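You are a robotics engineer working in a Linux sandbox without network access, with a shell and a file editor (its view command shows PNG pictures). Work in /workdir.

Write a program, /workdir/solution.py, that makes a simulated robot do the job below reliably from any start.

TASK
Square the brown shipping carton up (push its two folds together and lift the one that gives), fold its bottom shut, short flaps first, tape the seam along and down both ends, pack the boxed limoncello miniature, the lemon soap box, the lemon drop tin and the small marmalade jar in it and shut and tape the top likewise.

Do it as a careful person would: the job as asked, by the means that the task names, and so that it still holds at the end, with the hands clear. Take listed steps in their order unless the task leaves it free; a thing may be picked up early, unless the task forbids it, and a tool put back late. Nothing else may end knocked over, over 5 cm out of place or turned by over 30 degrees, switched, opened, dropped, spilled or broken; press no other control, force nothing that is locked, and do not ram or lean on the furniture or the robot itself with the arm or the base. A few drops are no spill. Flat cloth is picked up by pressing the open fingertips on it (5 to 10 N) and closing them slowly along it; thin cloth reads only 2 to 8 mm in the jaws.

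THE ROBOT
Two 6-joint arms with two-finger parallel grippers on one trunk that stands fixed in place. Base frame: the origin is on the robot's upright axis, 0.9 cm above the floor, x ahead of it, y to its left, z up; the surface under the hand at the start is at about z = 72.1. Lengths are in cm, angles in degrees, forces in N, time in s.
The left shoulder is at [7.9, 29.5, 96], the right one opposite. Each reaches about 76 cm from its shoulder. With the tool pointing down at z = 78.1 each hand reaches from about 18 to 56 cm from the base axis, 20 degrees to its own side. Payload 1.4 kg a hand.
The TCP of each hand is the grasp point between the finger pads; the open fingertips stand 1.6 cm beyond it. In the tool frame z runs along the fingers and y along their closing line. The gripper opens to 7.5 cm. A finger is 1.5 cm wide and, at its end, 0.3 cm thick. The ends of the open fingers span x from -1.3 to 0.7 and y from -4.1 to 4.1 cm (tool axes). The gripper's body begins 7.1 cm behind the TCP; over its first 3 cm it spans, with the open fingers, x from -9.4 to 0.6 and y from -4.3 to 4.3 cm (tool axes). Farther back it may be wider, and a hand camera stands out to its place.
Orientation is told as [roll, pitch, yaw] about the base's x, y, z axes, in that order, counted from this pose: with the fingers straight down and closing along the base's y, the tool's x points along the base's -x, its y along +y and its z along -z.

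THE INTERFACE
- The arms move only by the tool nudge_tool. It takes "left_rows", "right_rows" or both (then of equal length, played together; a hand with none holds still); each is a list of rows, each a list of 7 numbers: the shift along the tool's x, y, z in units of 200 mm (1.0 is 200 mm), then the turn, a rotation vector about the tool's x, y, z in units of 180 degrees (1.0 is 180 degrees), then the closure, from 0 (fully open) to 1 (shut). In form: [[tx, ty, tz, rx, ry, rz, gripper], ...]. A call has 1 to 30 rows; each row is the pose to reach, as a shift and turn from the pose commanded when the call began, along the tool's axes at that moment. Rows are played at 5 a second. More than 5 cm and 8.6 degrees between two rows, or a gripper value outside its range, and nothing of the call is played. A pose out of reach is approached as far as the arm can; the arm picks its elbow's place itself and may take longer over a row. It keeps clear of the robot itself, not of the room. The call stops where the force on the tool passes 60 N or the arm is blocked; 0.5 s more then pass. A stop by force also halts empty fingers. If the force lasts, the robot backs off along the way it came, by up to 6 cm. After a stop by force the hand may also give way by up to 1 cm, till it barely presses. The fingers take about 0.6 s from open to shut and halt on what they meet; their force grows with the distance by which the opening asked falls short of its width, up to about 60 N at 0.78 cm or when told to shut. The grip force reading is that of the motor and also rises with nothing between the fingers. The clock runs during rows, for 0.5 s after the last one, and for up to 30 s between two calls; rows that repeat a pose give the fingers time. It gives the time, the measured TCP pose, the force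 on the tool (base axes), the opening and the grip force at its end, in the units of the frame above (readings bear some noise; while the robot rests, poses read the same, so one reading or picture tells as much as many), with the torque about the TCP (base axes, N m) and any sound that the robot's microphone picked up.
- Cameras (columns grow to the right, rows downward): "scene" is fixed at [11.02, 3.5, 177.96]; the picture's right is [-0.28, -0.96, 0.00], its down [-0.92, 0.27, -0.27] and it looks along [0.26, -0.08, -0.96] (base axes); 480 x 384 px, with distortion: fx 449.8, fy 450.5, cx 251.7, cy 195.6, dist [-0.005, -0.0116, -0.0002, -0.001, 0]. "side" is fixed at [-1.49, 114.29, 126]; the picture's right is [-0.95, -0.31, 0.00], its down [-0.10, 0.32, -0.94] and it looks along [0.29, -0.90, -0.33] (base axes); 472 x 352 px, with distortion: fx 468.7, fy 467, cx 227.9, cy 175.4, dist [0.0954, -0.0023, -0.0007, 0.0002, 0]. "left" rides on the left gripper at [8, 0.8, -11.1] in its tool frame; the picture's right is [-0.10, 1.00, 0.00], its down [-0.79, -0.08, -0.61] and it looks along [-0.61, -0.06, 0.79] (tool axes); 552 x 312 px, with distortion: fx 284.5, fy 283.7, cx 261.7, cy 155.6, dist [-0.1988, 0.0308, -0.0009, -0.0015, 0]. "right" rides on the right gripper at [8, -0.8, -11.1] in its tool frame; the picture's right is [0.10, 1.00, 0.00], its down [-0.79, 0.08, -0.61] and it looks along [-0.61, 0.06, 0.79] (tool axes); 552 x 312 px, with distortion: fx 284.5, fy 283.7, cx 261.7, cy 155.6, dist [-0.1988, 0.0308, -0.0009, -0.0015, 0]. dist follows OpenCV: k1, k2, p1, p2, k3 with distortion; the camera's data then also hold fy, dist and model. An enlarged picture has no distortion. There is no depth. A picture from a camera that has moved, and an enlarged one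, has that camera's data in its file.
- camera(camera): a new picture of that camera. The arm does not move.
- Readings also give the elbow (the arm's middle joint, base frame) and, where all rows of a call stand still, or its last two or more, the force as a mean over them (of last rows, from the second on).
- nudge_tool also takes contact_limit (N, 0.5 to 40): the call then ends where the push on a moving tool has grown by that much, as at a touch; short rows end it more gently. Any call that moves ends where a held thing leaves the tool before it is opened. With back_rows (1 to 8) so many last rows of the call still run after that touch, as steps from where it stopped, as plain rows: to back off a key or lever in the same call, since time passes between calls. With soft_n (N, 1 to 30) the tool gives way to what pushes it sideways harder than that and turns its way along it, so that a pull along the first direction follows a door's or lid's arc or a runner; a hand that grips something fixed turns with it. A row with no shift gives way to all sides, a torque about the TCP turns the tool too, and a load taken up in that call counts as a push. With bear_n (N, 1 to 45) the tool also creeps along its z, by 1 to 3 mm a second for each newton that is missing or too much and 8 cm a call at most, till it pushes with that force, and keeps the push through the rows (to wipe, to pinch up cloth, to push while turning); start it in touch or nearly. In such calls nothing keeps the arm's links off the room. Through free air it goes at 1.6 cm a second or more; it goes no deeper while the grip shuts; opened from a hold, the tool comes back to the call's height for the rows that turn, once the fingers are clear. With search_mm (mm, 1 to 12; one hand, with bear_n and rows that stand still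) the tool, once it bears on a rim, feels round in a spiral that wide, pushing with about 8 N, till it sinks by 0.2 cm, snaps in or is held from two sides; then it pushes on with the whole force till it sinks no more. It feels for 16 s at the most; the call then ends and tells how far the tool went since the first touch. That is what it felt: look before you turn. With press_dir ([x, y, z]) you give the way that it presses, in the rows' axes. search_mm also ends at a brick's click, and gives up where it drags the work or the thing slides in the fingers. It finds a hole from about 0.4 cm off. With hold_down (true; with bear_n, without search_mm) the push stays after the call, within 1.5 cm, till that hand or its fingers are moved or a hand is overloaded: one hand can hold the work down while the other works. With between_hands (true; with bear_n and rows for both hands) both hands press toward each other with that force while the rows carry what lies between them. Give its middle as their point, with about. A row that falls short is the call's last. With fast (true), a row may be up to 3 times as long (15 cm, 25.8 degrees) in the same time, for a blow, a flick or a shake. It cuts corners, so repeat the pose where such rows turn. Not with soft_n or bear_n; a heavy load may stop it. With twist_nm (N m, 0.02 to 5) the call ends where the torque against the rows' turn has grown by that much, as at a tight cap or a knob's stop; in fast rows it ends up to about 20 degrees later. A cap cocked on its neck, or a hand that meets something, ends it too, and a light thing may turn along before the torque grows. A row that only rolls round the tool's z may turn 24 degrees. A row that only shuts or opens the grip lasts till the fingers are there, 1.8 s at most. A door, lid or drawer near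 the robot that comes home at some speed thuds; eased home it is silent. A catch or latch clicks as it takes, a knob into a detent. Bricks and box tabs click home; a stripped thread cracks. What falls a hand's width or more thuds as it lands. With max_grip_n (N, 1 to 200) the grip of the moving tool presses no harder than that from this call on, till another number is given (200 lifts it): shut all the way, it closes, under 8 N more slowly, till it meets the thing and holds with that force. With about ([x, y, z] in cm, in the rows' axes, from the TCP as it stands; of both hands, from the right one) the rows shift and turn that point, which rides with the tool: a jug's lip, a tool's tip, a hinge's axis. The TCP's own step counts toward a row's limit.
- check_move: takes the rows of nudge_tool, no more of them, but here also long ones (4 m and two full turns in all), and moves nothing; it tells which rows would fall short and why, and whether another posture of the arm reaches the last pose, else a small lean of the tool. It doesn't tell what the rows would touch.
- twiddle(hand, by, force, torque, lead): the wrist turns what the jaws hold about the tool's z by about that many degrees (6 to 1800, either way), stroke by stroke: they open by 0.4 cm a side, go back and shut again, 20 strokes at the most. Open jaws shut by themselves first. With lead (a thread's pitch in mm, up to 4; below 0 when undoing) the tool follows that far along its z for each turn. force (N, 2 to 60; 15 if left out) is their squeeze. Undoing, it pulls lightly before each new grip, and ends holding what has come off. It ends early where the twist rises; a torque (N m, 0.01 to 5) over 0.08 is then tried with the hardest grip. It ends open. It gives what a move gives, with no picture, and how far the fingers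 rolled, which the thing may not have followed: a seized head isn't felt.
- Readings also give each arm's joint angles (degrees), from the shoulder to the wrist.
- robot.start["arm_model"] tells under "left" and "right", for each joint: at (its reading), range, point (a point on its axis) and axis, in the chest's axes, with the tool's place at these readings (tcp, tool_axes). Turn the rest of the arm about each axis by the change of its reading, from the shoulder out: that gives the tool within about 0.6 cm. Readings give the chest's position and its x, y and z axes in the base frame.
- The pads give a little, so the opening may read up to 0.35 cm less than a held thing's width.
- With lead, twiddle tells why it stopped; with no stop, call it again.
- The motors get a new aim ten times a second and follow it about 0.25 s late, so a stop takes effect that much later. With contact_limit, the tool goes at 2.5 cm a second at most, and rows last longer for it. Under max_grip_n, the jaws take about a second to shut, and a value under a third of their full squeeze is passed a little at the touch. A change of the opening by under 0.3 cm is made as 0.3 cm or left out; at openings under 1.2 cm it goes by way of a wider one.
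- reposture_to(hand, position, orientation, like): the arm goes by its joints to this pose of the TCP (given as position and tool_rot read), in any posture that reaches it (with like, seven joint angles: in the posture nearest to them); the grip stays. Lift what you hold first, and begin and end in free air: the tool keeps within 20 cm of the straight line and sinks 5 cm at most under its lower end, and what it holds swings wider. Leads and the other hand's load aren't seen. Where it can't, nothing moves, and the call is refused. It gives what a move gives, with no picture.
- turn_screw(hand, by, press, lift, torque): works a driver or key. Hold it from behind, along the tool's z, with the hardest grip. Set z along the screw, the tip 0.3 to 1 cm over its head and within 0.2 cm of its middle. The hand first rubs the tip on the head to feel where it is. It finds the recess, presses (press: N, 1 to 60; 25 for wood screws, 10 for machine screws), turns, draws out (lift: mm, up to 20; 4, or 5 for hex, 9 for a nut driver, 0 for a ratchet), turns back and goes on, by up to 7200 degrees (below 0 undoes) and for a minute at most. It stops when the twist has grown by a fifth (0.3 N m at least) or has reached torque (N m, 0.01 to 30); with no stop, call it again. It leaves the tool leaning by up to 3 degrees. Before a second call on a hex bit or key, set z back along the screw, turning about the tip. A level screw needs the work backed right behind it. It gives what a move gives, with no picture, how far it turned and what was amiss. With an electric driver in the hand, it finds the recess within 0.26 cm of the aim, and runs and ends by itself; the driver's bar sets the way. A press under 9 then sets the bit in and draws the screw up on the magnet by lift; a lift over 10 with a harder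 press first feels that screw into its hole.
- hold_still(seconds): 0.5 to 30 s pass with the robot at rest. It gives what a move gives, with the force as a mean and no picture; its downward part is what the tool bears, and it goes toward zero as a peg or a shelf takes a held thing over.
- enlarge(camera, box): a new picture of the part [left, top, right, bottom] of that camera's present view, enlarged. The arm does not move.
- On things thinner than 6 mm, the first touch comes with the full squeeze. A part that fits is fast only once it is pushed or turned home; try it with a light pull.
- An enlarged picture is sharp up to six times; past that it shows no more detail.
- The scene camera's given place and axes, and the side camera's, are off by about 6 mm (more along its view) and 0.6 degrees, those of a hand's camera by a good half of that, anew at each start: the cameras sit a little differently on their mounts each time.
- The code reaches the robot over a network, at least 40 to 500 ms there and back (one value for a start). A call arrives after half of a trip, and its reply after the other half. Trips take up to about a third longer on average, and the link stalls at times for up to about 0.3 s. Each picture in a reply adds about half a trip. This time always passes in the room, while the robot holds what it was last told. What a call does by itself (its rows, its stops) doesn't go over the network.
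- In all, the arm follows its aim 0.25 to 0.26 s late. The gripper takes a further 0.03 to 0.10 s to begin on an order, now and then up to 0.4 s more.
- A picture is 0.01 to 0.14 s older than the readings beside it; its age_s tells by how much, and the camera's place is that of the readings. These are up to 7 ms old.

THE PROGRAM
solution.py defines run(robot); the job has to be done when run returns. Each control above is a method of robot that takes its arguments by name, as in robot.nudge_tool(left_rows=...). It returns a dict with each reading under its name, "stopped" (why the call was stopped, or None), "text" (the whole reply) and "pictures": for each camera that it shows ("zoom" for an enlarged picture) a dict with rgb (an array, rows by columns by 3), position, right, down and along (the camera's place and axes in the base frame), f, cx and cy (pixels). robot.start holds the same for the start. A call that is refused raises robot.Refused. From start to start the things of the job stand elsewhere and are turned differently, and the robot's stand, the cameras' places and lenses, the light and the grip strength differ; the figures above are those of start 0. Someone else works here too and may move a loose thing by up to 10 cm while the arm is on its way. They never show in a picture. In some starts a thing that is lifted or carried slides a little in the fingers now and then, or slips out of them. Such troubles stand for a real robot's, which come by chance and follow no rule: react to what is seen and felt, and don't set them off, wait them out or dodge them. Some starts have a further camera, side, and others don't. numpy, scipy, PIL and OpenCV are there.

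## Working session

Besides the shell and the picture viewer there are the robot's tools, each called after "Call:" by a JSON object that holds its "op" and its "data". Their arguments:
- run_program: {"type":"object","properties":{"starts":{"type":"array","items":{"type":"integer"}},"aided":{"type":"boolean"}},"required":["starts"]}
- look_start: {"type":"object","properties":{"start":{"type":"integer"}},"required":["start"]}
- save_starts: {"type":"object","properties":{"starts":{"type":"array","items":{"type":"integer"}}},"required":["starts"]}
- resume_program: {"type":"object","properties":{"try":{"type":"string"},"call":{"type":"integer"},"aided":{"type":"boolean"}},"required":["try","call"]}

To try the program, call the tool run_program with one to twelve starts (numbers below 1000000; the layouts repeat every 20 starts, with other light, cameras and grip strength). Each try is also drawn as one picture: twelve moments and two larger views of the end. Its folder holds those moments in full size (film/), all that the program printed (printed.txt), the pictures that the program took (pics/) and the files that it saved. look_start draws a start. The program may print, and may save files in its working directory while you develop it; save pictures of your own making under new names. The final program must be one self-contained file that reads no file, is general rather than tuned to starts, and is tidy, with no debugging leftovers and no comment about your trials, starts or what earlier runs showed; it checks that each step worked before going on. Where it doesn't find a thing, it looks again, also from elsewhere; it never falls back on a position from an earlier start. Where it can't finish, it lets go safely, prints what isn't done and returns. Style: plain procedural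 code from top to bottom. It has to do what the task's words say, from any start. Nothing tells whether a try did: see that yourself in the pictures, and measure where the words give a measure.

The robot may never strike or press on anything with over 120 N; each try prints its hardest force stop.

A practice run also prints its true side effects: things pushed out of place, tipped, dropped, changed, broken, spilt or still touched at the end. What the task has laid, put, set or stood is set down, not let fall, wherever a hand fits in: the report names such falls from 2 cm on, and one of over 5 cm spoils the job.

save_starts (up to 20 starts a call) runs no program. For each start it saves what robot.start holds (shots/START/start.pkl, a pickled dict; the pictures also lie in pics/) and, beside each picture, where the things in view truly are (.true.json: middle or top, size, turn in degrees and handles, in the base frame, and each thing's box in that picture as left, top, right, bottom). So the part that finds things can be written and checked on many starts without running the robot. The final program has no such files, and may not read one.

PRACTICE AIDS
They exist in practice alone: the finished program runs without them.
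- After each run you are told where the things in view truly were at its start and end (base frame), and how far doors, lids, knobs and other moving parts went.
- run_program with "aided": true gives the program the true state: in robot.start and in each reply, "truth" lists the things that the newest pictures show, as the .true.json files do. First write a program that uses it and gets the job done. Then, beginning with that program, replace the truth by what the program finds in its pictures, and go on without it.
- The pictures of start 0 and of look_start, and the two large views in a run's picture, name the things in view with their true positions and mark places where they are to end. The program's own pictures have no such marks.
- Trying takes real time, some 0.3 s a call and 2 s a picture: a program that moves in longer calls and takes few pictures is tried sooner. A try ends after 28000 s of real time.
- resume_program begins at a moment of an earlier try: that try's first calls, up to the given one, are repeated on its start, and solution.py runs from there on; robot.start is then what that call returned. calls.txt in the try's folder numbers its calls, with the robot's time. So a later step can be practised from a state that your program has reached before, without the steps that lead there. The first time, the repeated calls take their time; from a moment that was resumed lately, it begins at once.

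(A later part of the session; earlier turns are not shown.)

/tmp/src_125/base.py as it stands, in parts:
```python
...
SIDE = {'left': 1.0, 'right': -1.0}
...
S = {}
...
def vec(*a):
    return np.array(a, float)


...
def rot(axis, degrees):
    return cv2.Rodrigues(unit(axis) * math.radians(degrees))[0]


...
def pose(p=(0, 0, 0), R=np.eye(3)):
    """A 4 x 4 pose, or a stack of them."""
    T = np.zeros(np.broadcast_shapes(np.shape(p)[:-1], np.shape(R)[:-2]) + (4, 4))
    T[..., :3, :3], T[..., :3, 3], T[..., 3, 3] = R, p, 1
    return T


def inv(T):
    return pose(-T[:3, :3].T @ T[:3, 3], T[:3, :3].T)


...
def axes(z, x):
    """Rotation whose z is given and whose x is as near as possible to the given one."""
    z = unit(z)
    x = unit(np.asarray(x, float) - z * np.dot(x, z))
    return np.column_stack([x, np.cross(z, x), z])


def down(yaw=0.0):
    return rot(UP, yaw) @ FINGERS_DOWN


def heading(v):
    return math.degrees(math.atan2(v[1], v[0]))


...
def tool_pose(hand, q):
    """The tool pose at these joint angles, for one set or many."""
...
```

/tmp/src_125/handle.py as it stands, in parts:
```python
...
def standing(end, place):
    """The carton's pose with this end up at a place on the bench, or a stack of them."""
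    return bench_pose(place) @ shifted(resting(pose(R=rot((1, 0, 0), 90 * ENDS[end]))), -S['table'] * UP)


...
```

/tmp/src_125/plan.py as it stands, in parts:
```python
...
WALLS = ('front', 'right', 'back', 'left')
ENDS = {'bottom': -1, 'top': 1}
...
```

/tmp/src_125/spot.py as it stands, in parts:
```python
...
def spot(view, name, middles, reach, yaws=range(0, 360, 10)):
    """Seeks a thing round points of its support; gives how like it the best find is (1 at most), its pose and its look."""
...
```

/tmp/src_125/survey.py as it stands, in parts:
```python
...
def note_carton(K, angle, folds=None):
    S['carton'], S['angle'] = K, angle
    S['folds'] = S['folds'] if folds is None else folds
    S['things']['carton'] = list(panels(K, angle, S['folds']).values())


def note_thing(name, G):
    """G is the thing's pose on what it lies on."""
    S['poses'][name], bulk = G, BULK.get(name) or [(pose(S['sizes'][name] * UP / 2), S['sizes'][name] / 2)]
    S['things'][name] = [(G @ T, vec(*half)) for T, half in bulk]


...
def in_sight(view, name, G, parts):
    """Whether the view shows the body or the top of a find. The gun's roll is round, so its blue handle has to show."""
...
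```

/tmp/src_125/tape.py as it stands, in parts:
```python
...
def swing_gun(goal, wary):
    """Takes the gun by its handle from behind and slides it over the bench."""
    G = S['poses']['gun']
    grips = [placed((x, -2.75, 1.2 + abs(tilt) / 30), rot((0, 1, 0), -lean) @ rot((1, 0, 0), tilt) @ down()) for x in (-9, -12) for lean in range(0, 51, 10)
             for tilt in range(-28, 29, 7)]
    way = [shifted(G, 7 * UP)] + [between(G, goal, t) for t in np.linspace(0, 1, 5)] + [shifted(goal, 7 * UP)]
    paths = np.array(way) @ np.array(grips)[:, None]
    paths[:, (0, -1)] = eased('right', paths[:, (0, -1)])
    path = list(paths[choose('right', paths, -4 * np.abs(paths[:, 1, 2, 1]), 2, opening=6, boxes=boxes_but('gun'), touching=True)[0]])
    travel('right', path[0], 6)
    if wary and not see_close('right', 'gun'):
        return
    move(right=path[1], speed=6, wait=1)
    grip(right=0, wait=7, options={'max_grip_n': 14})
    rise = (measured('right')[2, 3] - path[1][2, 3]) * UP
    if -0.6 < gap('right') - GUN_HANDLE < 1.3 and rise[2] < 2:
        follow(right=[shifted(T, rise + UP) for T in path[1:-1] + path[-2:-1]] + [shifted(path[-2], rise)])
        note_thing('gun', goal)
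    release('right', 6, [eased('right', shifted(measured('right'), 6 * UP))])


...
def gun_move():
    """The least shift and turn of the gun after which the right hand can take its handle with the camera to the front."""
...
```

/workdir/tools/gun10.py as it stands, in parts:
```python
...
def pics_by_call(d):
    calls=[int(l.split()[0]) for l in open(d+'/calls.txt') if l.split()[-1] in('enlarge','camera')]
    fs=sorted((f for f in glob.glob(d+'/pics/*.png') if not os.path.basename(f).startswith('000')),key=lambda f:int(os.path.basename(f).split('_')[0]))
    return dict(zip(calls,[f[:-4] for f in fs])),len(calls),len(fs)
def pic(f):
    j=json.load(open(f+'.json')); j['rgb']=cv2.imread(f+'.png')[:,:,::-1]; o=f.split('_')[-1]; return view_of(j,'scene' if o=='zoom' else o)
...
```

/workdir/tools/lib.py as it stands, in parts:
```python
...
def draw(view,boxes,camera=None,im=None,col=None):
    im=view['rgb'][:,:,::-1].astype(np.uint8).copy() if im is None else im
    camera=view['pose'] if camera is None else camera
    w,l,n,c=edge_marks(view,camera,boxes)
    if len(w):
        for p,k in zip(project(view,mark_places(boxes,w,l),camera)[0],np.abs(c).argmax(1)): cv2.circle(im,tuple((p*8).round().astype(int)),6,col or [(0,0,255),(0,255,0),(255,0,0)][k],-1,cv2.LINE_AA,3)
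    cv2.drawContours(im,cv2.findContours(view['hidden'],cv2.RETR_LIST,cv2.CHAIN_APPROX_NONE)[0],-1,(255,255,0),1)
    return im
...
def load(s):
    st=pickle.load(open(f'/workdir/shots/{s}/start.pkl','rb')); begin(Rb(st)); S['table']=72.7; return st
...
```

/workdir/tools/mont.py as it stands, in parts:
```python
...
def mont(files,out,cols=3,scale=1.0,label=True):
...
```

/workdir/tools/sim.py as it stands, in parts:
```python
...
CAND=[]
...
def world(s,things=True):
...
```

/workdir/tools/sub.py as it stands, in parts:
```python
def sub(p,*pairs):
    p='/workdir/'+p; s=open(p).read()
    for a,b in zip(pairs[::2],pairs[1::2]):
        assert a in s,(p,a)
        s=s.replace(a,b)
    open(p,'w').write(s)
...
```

View /tmp/m.png

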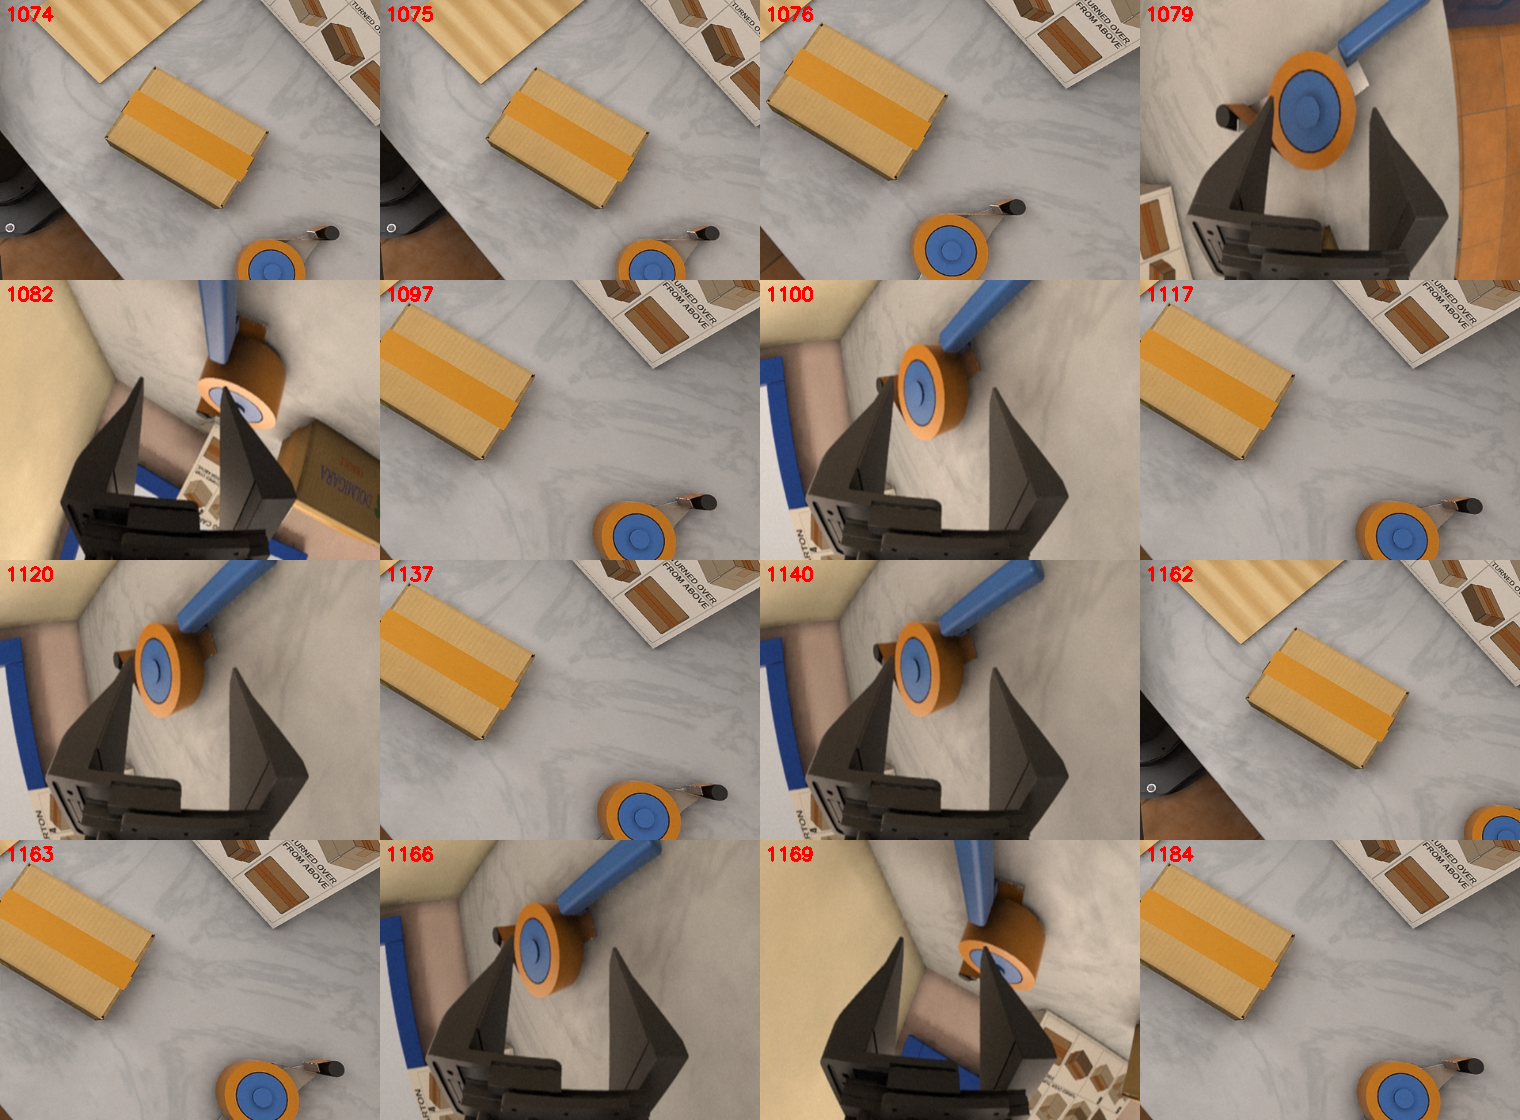

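```bash
cd /workdir && sed -n '/^def view_of/,/^def project/p' src/see.py | head -60; sed -n '/^def calibrate/,$p' src/find.py; grep "camera\|enlarge" runs/125_start199/calls.txt | head -48 | awk '{printf "%s%s ", $1, substr($4,1,1)}'; python3 -c "
import pickle; L=pickle.load(open('tools/lay.pkl','rb'))[19]; print({k:v for k,v in L['T'].items() if 'gun' in k})"; grep -h "seek gun\|gun move" runs/*_start{19,39,119,139,159}/log.txt 2>/dev/null | head -20
```

```text
def view_of(picture, owner):
    """A picture with its camera, its warmth and brightness, and a mask of where the robot shows in it."""
    rgb = np.asarray(picture['rgb'], np.float32)
    view = {'pose': pose(picture['position'], axes(picture['along'], picture['right'])), 'rgb': rgb,
            'focal': vec(picture['f'], picture.get('fy') or picture['f']), 'centre': vec(picture['cx'], picture['cy']),
            'dist': vec(*picture['dist']) if picture.get('dist') is not None else np.zeros(5)}
    view['owner'] = owner
    if owner in HANDS:
        view['read'] = read_pose(owner)
    view['given'] = inv(view.get('read', np.eye(4))) @ view['pose']
    view['pose'] = camera_pose(view)
    soft = np.log(cv2.GaussianBlur(rgb, (0, 0), 0.6) + 8)
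    view['warmth'], view['light'] = soft[..., 0] - soft[..., 2], soft[..., :2].mean(-1)
    view['hidden'] = np.zeros(rgb.shape[:2], np.uint8)
    if owner == 'scene':
        paint(view['hidden'], view, at(PLATE[0], CUBE * (PLATE[1] + 0.5)))
    for hand in HANDS:
        _, middles, radii = arm_balls(hand, measured(hand), gap(hand))
        for part in ROBOT_PARTS[:3] if hand == owner else ROBOT_PARTS:
            grown = radii[part] + (0.45 if hand == owner else 1.0)
            paint(view['hidden'], view, (middles[part, None] + STAR * grown[:, None, None]).reshape(-1, 3))
    return view


def look(camera='scene', middle=None, radius=26.0):
    """A new view; of the scene camera, enlarged round a point if one is given."""
    if middle is None:
        return view_of(S['robot'].camera(camera=camera)['pictures'][camera], camera)
    whole = S['whole'] = S.get('whole') or look()
    pixel, depth = project(whole, middle)
    size = vec(*whole['rgb'].shape[1::-1])
    half = size * min(0.5, whole['focal'][0] * radius / depth / size.min())
    pixel = np.clip(pixel, half, size - half)
    box = [int(v) for v in np.r_[pixel - half, pixel + half]]
    return view_of(S['robot'].enlarge(camera='scene', box=box)['pictures']['zoom'], 'scene')


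MAP_CELL = 0.5
MAP = np.stack(np.meshgrid(np.arange(-5, 105, MAP_CELL), np.arange(-105, 65, MAP_CELL), 0.0, indexing='ij'), -1)[:, :, 0]


def from_above(view, image, height, outside=0):
    """An image of the view laid on the map, as if all that it shows lay at this height."""
    return sample(image, project(view, MAP + UP * height)[0], outside)


def sum_over(image, kernel):
    return cv2.filter2D(np.asarray(image, np.float32), -1, kernel, borderType=cv2.BORDER_CONSTANT)


# ---------------------------------------------------------------- fitting boxes to pictures

def cast(eye, targets, boxes):
    """For rays from the eye through the targets: the share of the way to the first hit, and the box and face axis hit."""
    share, which, face = np.full(len(targets), np.inf), np.full(len(targets), -1), np.zeros(len(targets), int)
    for i, (T, half) in enumerate(boxes):
        start, way = at(inv(T), eye), (targets - eye) @ T[:3, :3] + 1e-9
        a, b = (-half - start) / way, (half - start) / way
        enter = np.minimum(a, b)
        hit = (enter.max(1) < np.maximum(a, b).min(1)) & (enter.max(1) < share) & (enter.max(1) > 0)
def calibrate():
    """Looks at the flat carton from many postures, to learn where the hands and cameras truly are."""
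    for _ in range(3):
        K, views = S['carton'], []
        for hand in HANDS:
            views += [look_from(hand, T) for T in viewpoints(hand, K[:3, 3], 9)]
            park(hand)
        views.append(see_flat_carton(on_bench(K[:3, 3]), 15))
        if np.linalg.norm(apart(K, S['carton']) / vec(0.4, 1.5)) < 1:
            break
    for reaches in ((45, 20, 8, 3, 2), (6, 3, 2, 2)):
        K = adjust(K, views, reaches)
    S['aim'] = {hand: corrected(hand, S['sent'][hand]) for hand in HANDS}
    note_carton(K, FLAT_ANGLE)
3c 4e 5e 6c 7e 10c 12e 39e 40e 57e 58e 61c 64c 67c 70c 73c 76c 79c 82c 85c 89c 92c 95c 98c 101c 104c 107c 110c 113c 115e 116e 117c 118e 121c 123e 144e 145e 164e 165e 182e 183e 200e 201e 225e 237e 248e 265e 284e {}
   gun move [ -8.   2. -10.] room 10.7
   gun move [-8.  2. 30.] room 11.2
   seek gun right 0.49 (65.7 -40.4 73.5) 60 0.0 6
   seek gun right 0.58 (67.5 -38.6 73.5) 55 0.0 6
   gun move [ -8.   2. -10.] room 11.7
   gun move [ -8.  -2. -10.] room 15.0
   gun move [-8.  4.  0.] room 10.8
   gun move [-10.   0.   0.] room 13.1
   gun move [-12.   0.  10.] room 12.6
   gun move [ -8.   2. -10.] room 12.0
   gun move [ -8.   2. -10.] room 12.0
   gun move [ -8.   2. -10.] room 12.0
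   gun move [-2.  2. 20.] room 11.9
   gun move [-2. -2.  0.] room 12.7
   gun move [-2. -2.  0.] room 12.8
   gun move [-2. -2.  0.] room 12.7
```

```bash
cd /workdir && cat > /tmp/t4.py <<'EOF'
import sys
__name__='x'; exec(open('/workdir/tools/gun10.py').read())
d='/workdir/runs/125_start199'; P,a,b=pics_by_call(d); ims=[]
st=load(19); S['table']=72.05
M=inv(read_pose('right'))@pose(st['pictures']['right']['position'],axes(st['pictures']['right']['along'],st['pictures']['right']['right']))
_rp=read_pose
for n in (7,10,117,118,121,1076,1079,1097,1100,1120,1140,1166):
    j=json.load(open(P[n]+'.json')); C=pose(j['position'],axes(j['along'],j['right']))
    read_pose=lambda h: C@inv(M) if h=='right' and P[n].endswith('right') else tool_pose(h,vec(80*SIDE[h],0,90,0,90,0))
    v=pic(P[n]); sc,G,parts=spot(v,'gun',[vec(62,-42,72.05)],15)
    print(n,P[n][-9:],'%.2f'%sc,fm(G[:2,3]),'%.0f'%heading(G[:3,0]),in_sight(v,'gun',G,parts), fm(C[:3,2],2))
    if n in (10,121): ims.append(draw(v,[(pose((0,0,0)),vec(1,1,1))]))
mont(ims,'/tmp/m.png',2)
EOF
python3 /tmp/t4.py
```

```text
7 /008_zoom 0.78 (68.0 -39.0) 58 False (0.05 0.27 -0.96)
10 013_right 0.78 (68.3 -39.8) 59 True (0.28 -0.05 -0.96)
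117 139_scene 0.78 (68.0 -39.0) 58 False (0.05 0.27 -0.96)
118 /140_zoom 0.78 (68.0 -39.0) 58 False (0.05 0.27 -0.96)
121 144_right 0.78 (68.3 -39.8) 60 True (0.25 -0.05 -0.97)
1076 1130_zoom 0.78 (57.7 -37.2) 52 False (0.05 0.27 -0.96)
1079 133_right 0.78 (58.0 -38.0) 53 True (0.12 0.21 -0.97)
1097 1151_zoom 0.77 (71.7 -40.8) 46 False (0.05 0.27 -0.96)
1100 154_right 0.68 (71.2 -41.7) 47 True (0.59 0.45 -0.67)
1120 175_right 0.68 (71.7 -41.7) 44 True (0.58 0.45 -0.68)
1140 195_right 0.66 (71.8 -41.8) 38 True (0.58 0.45 -0.67)
1166 221_right 0.67 (71.7 -41.7) 40 True (0.58 0.45 -0.68)
```

```bash
cd /workdir && cat > /tmp/t5.py <<'EOF'
import os
os.environ['PARTS']='base plan see spot find survey square handle tape close pack main dev'
exec(open('/workdir/tools/lib.py').read()); exec(open('/workdir/tools/sim.py').read())
class Stop(Exception): pass
def travel(h,T,*a,**k):
    R=S['poses']['gun'][:3,:3].T@T[:3,:3]; say('jaw',fm(R[:,1],2),'z',fm(R[:,2],2),'free %.1f room %.0f'%CAND[-1][2:4],end=' | '); raise Stop
say=print
for s in range(20):
    world(s); S['verbose']=0; home=S['poses']['gun']; note_carton(standing('top',vec(44,-15,-46)),90,{(w,e):90 for w in WALLS for e in ENDS})
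    need,G=gun_move(); say(s,fm(home[:2,3],0),'%.0f'%heading(home[:3,0]),'->',fm(G[:2,3],0),'%.0f'%heading(G[:3,0]),end=' ')
    if need:
      for a,b in ((G,home),):
        note_thing('gun',a)
        try: swing_gun(b,0)
        except Stop: pass
    say()
EOF
python3 /tmp/t5.py > /tmp/o1.txt; cat > /tmp/e8.py <<'EOF'
exec(open('tools/sub.py').read())
sub('src/tape.py',"rot((0, 1, 0), -lean) @ rot((1, 0, 0), tilt) @ down())","rot((1, 0, 0), tilt) @ rot((0, 1, 0), -lean) @ down())")
EOF
python3 /tmp/e8.py; python3 /tmp/t5.py > /tmp/o2.txt; paste -d' ' /tmp/o1.txt <(sed 's/.*jaw/jaw/' /tmp/o2.txt)
```

```text
Traceback (most recent call last):
  File "/tmp/t5.py", line 9, in <module>
    world(s); S['verbose']=0; home=S['poses']['gun']; note_carton(standing('top',vec(44,-15,-46)),90,{(w,e):90 for w in WALLS for e in ENDS})
    ~~~~~^^^
  File "<string>", line 39, in world
  File "find", line 102, in park
  File "/tmp/t5.py", line 6, in travel
    R=S['poses']['gun'][:3,:3].T@T[:3,:3]; say('jaw',fm(R[:,1],2),'z',fm(R[:,2],2),'free %.1f room %.0f'%CAND[-1][2:4],end=' | '); raise Stop
                                                                                                         ~~~~^^^^
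IndexError: list index out of range
Traceback (most recent call last):
  File "/tmp/t5.py", line 9, in <module>
    world(s); S['verbose']=0; home=S['poses']['gun']; note_carton(standing('top',vec(44,-15,-46)),90,{(w,e):90 for w in WALLS for e in ENDS})
    ~~~~~^^^
  File "<string>", line 39, in world
  File "find", line 102, in park
  File "/tmp/t5.py", line 6, in travel
    R=S['poses']['gun'][:3,:3].T@T[:3,:3]; say('jaw',fm(R[:,1],2),'z',fm(R[:,2],2),'free %.1f room %.0f'%CAND[-1][2:4],end=' | '); raise Stop
                                                                                                         ~~~~^^^^
IndexError: list index out of range
```

```bash
cd /workdir && ls runs | tail -15 && diff -r src /tmp/src_125 ; cmp solution.py /tmp/solution_125.py && echo same; ls runs/125_start192; ls runs/125_start192/film
```

```text
122_start169
123_start162
124_start163
125_start180
125_start182
125_start183
125_start188
125_start192
125_start193
125_start194
125_start195
125_start196
125_start197
125_start199
125_start201
diff -r src/tape.py /tmp/src_125/tape.py
20c20
<     grips = [placed((x, -2.75, 1.2 + abs(tilt) / 30), rot((1, 0, 0), tilt) @ rot((0, 1, 0), -lean) @ down()) for x in (-9, -12) for lean in range(0, 51, 10)
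---
>     grips = [placed((x, -2.75, 1.2 + abs(tilt) / 30), rot((0, 1, 0), -lean) @ rot((1, 0, 0), tilt) @ down()) for x in (-9, -12) for lean in range(0, 51, 10)
same
calls.txt
film
film.png
pics
printed.txt
solution.py
00_0s.png
01_61s.png
02_148s.png
03_209s.png
04_349s.png
05_493s.png
06_744s.png
07_1016s.png
08_1257s.png
09_1409s.png
10_1677s.png
11_1879s.png
```

```bash
cd /workdir && cat src/tape.py
```

```text
# ---------------------------------------------------------------- the tape gun

ROLLER, ROLLER_RADIUS, ROLLER_GIVE, GUN_WEIGHT, GUN_MIDDLE = vec(10.6, -6.15, 2.9), 1.2, 0.45, 4.7, vec(-1, -0.5, 2.5)
GUN_BALLS = np.array([(*(2.8 * toward(a))[:2], 2.9, 3.1) for a in range(0, 360, 45)] + [(x, -2.75, 2.9, 1.8) for x in (-11, -14, -17.3)]
                     + [(6.5, -3.5, 2.9, 2.2)])
GUN_NOSE = np.array([(10.3, y, z, 2) for y in (-3, -6) for z in (1.5, 4.3)])
GUN_HANDLE, HOLD, END_WALL, LEGS = 2.2, 28, (LENGTH + BOARD) / 2 + ROLLER_RADIUS, {'bottom': 5.8, 'top': 4.7}
GUN_GRIP = placed((-7.2, -2.75, 0.9), rot((0, 1, 0), -20) @ down(180))


def gun_at(point, way, pitch):
    """The gun's pose with its roller at a point, heading this way, its handle tilted forward from upright."""
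    R = axes(np.cross(UP, way), -UP * math.cos(math.radians(pitch)) - way * math.sin(math.radians(pitch)))
    return placed(point, R, ROLLER)


def swing_gun(goal, wary):
    """Takes the gun by its handle from behind and slides it over the bench."""
    G = S['poses']['gun']
    grips = [placed((x, -2.75, 1.2 + abs(tilt) / 30), rot((1, 0, 0), tilt) @ rot((0, 1, 0), -lean) @ down()) for x in (-9, -12) for lean in range(0, 51, 10)
             for tilt in range(-28, 29, 7)]
    way = [shifted(G, 7 * UP)] + [between(G, goal, t) for t in np.linspace(0, 1, 5)] + [shifted(goal, 7 * UP)]
    paths = np.array(way) @ np.array(grips)[:, None]
    paths[:, (0, -1)] = eased('right', paths[:, (0, -1)])
    path = list(paths[choose('right', paths, -4 * np.abs(paths[:, 1, 2, 1]), 2, opening=6, boxes=boxes_but('gun'), touching=True)[0]])
    travel('right', path[0], 6)
    if wary and not see_close('right', 'gun'):
        return
    move(right=path[1], speed=6, wait=1)
    grip(right=0, wait=7, options={'max_grip_n': 14})
    rise = (measured('right')[2, 3] - path[1][2, 3]) * UP
    if -0.6 < gap('right') - GUN_HANDLE < 1.3 and rise[2] < 2:
        follow(right=[shifted(T, rise + UP) for T in path[1:-1] + path[-2:-1]] + [shifted(path[-2], rise)])
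        note_thing('gun', goal)
    release('right', 6, [eased('right', shifted(measured('right'), 6 * UP))])


def tip_gun_over(stance):
    """A fingertip pushes a gun that has landed on its edge back on to its side."""
    F, side = S['poses']['gun'], 2 - stance
    way = np.array([turned(F, at(F, (0, 2.9 * side, 0)), F[:3, 0], -side * angle) for angle in (0, 0, 14, 28, 42)])
    boxes = [(way @ GUN_STANCES[stance] @ T, vec(*half)) for T, half in BULK['gun']]
    S['things']['gun'] = [(T[0], half) for T, half in boxes]
    points = [at(T, (0, -side * off, 9.5)) for T, off in zip(way, (5.5, 3, 3, 3, 3))]
    paths = placed(points, slanted(range(0, 360, 15), range(0, 81, 10), range(0, 360, 30)))
    k, merit = choose('right', paths, 0, 2, opening=0.1, boxes=boxes_but('gun') + boxes, touching=True)
    print('   tip over', stance, '%.1f' % merit)  #dev
    travel('right', paths[k, 0], 0.1)
    move(speed=5, wait=4, right=list(paths[k, 1:]))


def turn_gun_over():
    """Lifts a gun that lies upside down till it hangs in a light grip, turns it round and lays it down on its other side."""
    F, paths = S['poses']['gun'], []
    arc = [(3.8, -2.75, 28.5)] + [(11.8 - 25.8 * s, -2.75, 2.7 * s + 25.8 * c) for c, s, _ in map(toward, (18, 35, 55, 75, 90))]
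    moves = grid_of(range(-30, 7, 6), range(-18, 19, 6), range(-90, 91, 15))
    places = bench_pose((*F[:2, 3], heading(S['gun home'][:3, 0])) + moves)
    room = room_for(places, GUN_BALLS[:, :3], 1 - np.minimum(GUN_BALLS[:, 0], 0), 'gun')
    bonus = np.minimum(room - 7, 0) - np.linalg.norm(moves * (1, 1, 0.3), axis=1) / 20
    for G, lean, yaw in itertools.product(places, (20, 35, 50), (0, 180)):
        first = F @ pose([(-14, 2.75, z) for z in (10, 3, 10)], rot((0, 1, 0), -lean) @ down(yaw))
        last = G @ pose(arc, rot((0, 1, 0), lean - 45) @ down(yaw + 180))
        hanging = pose(last[0, :3, 3], first[0, :3, :3])
        paths.append([*first, between(first[-1], hanging, 0.5), *(between(hanging, last[0], t) for t in (0, 0.25, 0.5, 0.75)), *last])
    k, merit = choose('right', np.array(paths), bonus.repeat(6), 2, opening=6, boxes=boxes_but('gun'), touching=True)
    print('   turn over %.1f' % merit, moves[k // 6], k % 6, '%.1f' % room[k // 6])  #dev
    if merit < bonus[k // 6] - 3:
        raise Failed('the tape gun cannot be turned over')
    travel('right', paths[k][0], 6)
    follow(right=paths[k][:2])
    grip(right=0, wait=7, options={'max_grip_n': 25})
    if abs(gap('right') - GUN_HANDLE) < 0.6:
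        follow(8, right=paths[k][2:])
        note_thing('gun', places[k // 6])
    release('right', 6, [eased('right', shifted(measured('right'), 7 * UP))])


def see_gun(reach=15):
    """Finds the gun, and sees to it that it lies on its side."""
    for _ in range(4):
        see_thing('gun', reach)
        if S['looks']['gun'] == 0:
            return
        if S['looks']['gun'] == 2:
            turn_gun_over()
        else:
            tip_gun_over(S['looks']['gun'])
    raise Failed('the tape gun lies on the wrong face')


def bearing(G, push=(0, 0, 0)):
    """The right hand's aim that holds the gun in this pose and pushes so with its roller."""
    return pressing('right', G @ GUN_GRIP, (GUN_WEIGHT * UP, at(inv(GUN_GRIP), GUN_MIDDLE)), (push, at(inv(GUN_GRIP), ROLLER)))


def gun_move():
    """The least shift and turn of the gun after which the right hand can take its handle with the camera to the front."""
    G = S['poses']['gun']
    moves = grid_of(range(-24, 5, 2), range(-12, 13, 2), range(-70, 81, 10))
    places = bench_pose((*G[:2, 3], heading(G[:3, 0])) + moves)
    room = room_for(places, GUN_BALLS[:, :3], 1 - np.minimum(GUN_BALLS[:, 0], 0), 'gun')
    bonus = np.minimum(room - 5, 0) - np.linalg.norm(moves * (1, 1, 0.08), axis=1) / 20 - 0.4 * moves.any(1)
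    paths = np.stack([places @ pose(rise * UP) @ GUN_GRIP for rise in (0, 8)], 1)
    k = choose('right', paths, bonus, 2.2, opening=7, boxes=boxes_but('gun'), touching=True, partner=False)[0]
    if S.get('verbose') and moves[k].any(): print('   gun move', moves[k], 'room %.1f' % room[k])  #dev
    return moves[k].any(), places[k]


def note_gun_held(balls):
    S['held']['right'] = np.column_stack([at(inv(GUN_GRIP), balls[:, :3]), balls[:, 3]])


def carry_gun(G):
    """Takes the gun through free air to a pose; here its nose, too, has to keep clear of all things."""
    note_gun_held(np.vstack([GUN_BALLS, GUN_NOSE]))
    way = route('right', measured('right'), G @ GUN_GRIP, 5)
    note_gun_held(GUN_BALLS)
    move(speed=22, right=[bearing(T @ inv(GUN_GRIP)) for T in way])


def take_gun():
    for attempt in range(6):
        see_gun()
        needed, G = gun_move()
        if needed:
            swing_gun(G, attempt < 2)
            continue
        travel('right', shifted(G, 7 * UP) @ GUN_GRIP, 7)
        if attempt > 2 or see_close('right', 'gun'):
            move(right=G @ GUN_GRIP, speed=6, wait=2)
            grip(right=0, wait=5)
            print('   gun grip', gap('right'))  #dev
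            if abs(gap('right') - GUN_HANDLE) < 0.6:
                del S['things']['gun']
                note_gun_held(GUN_BALLS)
                return move(right=[bearing(shifted(G, z * UP)) for z in (1, 7)], speed=8, wait=2)
            release('right', 7, [shifted(G, 7 * UP) @ GUN_GRIP])
    raise Failed('the tape gun cannot be taken')


def put_gun_back():
    for attempt in range(4):
        see_gun()
        distance, angle = apart(S['poses']['gun'], S['gun home'])
        if distance < 2.5 + attempt / 2 and angle < 15 + 3 * attempt:
            return
        swing_gun(S['gun home'], attempt < 1)
    raise Failed('the tape gun is not back in its place')


def lay_gun():
    """Lays the gun back where it was taken."""
    G = S['poses']['gun']
    carry_gun(shifted(G, 7 * UP))
    move(right=[bearing(shifted(G, 0.5 * UP)), G @ GUN_GRIP], speed=3, wait=2)
    release('right', 7, [shifted(G, 7 * UP) @ GUN_GRIP])
    note_thing('gun', G)


def gun_over(end, ahead, rise):
    """The gun's pose with its roller so far along the seam from the middle, and so far above it."""
    return gun_at(seam_point(end, -ahead, rise), -S['carton'][:3, 0], np.interp(ahead, (-12, -7, 10.5, 12), (13, 18, 44, 54)))


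def roller_now():
    return at(measured('right') @ inv(GUN_GRIP), ROLLER)


def rips_heard():
    """The tape rips every two centimetres or so as it comes off the roll, and snaps when it is cut."""
    return S['heard'].split('snap')[0].count('rip')


def roll(end, first, last, normal, push):
    """Presses the roller on a face of the carton and rolls it to a place or over the face's edge; tells how deep it ran."""
    miss, depths = np.zeros(3), []
    for place in np.linspace(first, last, 2 + int(math.dist(first, last) / 1.4)):
        G, near_edge = gun_over(end, *place), abs(place[0]) > 9.5 and place[1] > -1.5
        if near_edge and 'rip' not in S['heard']:
            break
        move(right=bearing(shifted(G, miss), -(5 if near_edge else push) * normal), speed=4, wait=1)
        short = at(G, ROLLER) - roller_now()
        depths.append(short @ normal)
        miss = np.clip(miss + 0.6 * (short - normal * depths[-1]), -2.5, 2.5)
        if near_edge and depths[-1] > np.median(depths) + 1:
            break
        if depths[-1] > 3:
            S['slippery'] = True
            move(right=bearing(shifted(G, 3 * normal)), speed=4)
            raise Failed('the carton gives way to the tape gun')
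    return np.median(depths)


def best_hold(end, holds, bonus, stations, opening):
    """Of these poses, the one in which the left hand presses best while the gun passes these stations."""
    mates = np.array([gun_over(end, *station) @ GUN_GRIP for station in stations])
    shut = (S['carton'], S['angle'], {**S['folds'], **{(wall, end): 90 for wall in WALLS}})
    merit = merits('left', holds[:, None].repeat(len(mates), 1), bonus, opening=opening, touching=True, partner=mates, **surroundings([shut]))
    best = np.argsort(-merit)[:400]
    aims, share = utmost('left', holds[best], (-HOLD * UP, TIP))
    k = np.argmax(merit[best] + 7 * share + 3 * np.minimum(arms_apart(aims[:, None], mates).min(1) - 7, 0))
    if S.get('verbose'): print('   hold %.1f share %.2f aim %.1f real %.1f' % (merit[best[k]] - bonus[best[k]], share[k], arms_apart(aims[k], mates).min(), 3 + clearance('left', holds[[best[k]] * len(mates)], opening, [], partner=mates)[1].min()), fm(solve_arm('left', holds[best[k]])[0], 0))  #dev
    return holds[best[k]], shut


def hold_shut(end):
    """The open fingers of the left hand, one on either side of the seam, press both long flaps down."""
    K = S['carton']
    turns = np.array([rot(UP, spin) @ rot(K[:3, 2], lean) @ axes(-UP, side * K[:3, 0]) for side in (1, -1) for lean in range(-50, 51, 5)
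                      for spin in (0, -12, 12)])
    holds = placed([seam_point(end, along, 0.2) for along in (-3, -4.5)], turns).reshape(-1, 4, 4)
    bonus = -2 * holds[:, 2, 2] - np.abs(holds[:, :3, 1] @ K[:3, 0]) + np.tile((0.3, 0), len(turns))
    T, shut = best_hold(end, holds, bonus, [(-END_WALL, 1.2), (-7, 1.2)], FULL_GAP)
    travel('left', eased('left', shifted(T, 9 * UP)), FULL_GAP)
    move(speed=4, left=eased('left', shifted(T, 4 * UP)))
    for push in (7, 14, 21, HOLD):
        height = np.clip(at(measured('left'), TIP)[2] - at(T, TIP)[2] - 2, 0, 2)
        move(speed=5, wait=1, left=pressing('left', shifted(T, height * UP), (-push * UP, TIP)))
    note_carton(*shut)
    return T


def hold_aside(end):
    """The closed fingers of the left hand press the carton down beside the way of the gun."""
    spots = [seam_point(end, along) + 6 * np.cross(UP, S['carton'][:3, 0]) for along in (-5, -2, 1, 4)]
    holds = placed(spots, edgewise(slanted(range(-170, -49, 8), range(20, 69, 8), range(0, 360, 10)), 0.58)).reshape(-1, 4, 4)
    T = best_hold(end, holds, -2 * holds[:, 2, 2], ((-7, 1.2), (-3, 1.2), (2, 1.2), (7, 1.2), (12, 1.2), (12.5, -5)), 0.1)[0]
    travel('left', eased('left', shifted(T, 3 * UP)), 0.1)
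    move(left=[T] + [pressing('left', T, (-push * UP, TIP)) for push in (8, HOLD)], speed=5, wait=2)
    return T


def cutting(end, tilt):
    """The gun's pose at the end of its run, tilted on to its blade."""
    G = gun_over(end, END_WALL, -LEGS[end])
    return turned(G, at(G, ROLLER), np.cross(UP, S['carton'][:3, 0]), tilt)


def tape_seam(end):
    """Runs the gun up one end wall, along the seam and down the other wall, and cuts the tape; tells whether all of it took."""
    hold, way, top, leg = hold_shut(end), -S['carton'][:3, 0], ROLLER_RADIUS, -LEGS[end]
    carry_gun(gun_over(end, -END_WALL - 3, -4))
    S['heard'] = ''
    for push in (4.8, 7) if S['slippery'] else (6.3, 9.5):
        move(right=bearing(gun_over(end, -END_WALL, leg)), speed=4)
        depth = roll(end, (-END_WALL, leg), (-END_WALL, top), -way, push)
        if 'rip' in S['heard']:
            break
        move(right=bearing(gun_over(end, -END_WALL - 2, -3)), speed=4)
    else:
        raise Failed('the end of the tape does not stick')
    S['heard'] = S['heard'].split('snap')[-1]
    first_leg = rips_heard()
    note_carton(shifted(S['carton'], np.clip(depth - ROLLER_GIVE, -1, 1.5) * way), S['angle'])
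    roll(end, (np.clip((roller_now() - S['carton'][:3, 3]) @ way + 0.8, -9.2, -7.2), top), (-7, top), UP, max(push, 8))
    move(left=[hold, shifted(hold, 4 * way + 6 * UP)], speed=8)
    hold, before = hold_aside(end), rips_heard()
    roll(end, (-6, top), (10.3, top), UP, max(push, 8))
    seam, drop = rips_heard() - before, seam_point(end, 0, top)[2] - roller_now()[2]
    below_edge = -2 - np.clip(drop, 0, 1)
    corner = (10.6, top), (END_WALL, top), (END_WALL + 0.7, 0), (END_WALL + 0.4, below_edge)
    move(right=[bearing(gun_over(end, *place)) for place in (corner if drop < 2 else corner[-1:])], speed=4)
    before = rips_heard() - (drop >= 2)
    roll(end, (END_WALL, below_edge), (END_WALL, leg), way, push)
    if rips_heard() == before + 1:
        roll(end, (END_WALL, leg - 0.4), (END_WALL, leg - 0.7), way, push)
    last_leg = rips_heard() - before
    for tilt in (26, 32, 38):
        move(right=[bearing(cutting(end, a), -4 * way) for a in (0, tilt)], speed=4, turn_speed=15, wait=2)
        if 'snap' in S['heard']:
            break
    move(right=[bearing(shifted(cutting(end, tilt), back * way)) for back in (0, 4)], speed=4)
    move(left=[hold, eased('left', shifted(hold, 5 * UP))], speed=8)
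    print('   tape', first_leg, seam, last_leg, 'snap' in S['heard'], tilt, push)  #dev
    return min(first_leg, last_leg) >= 2 and seam >= 6 and 'snap' in S['heard']


def tape_shows(end):
    """Whether the seam is of a warmer colour than the flaps beside it or else gleams, nearly all along."""
    view = look('scene', S['carton'][:3, 3])
    spots = at(S['carton'], grid_of(np.linspace(-9, 9, 9), ENDS[end] * HEIGHT / 2, (-6, -5, 5, 6, -0.5, 0, 0.5)))
    cues = np.array([sample(view[cue], project(view, spots)[0]) for cue in ('warmth', 'light')]).reshape(2, 9, -1)
    contrast = (np.median(cues[..., 4:], 2) - np.median(cues[..., :4], 2)).max(0)
    print('   seam', fm(contrast, 1))  #dev
    return (contrast > 0.08).sum() >= 8
```

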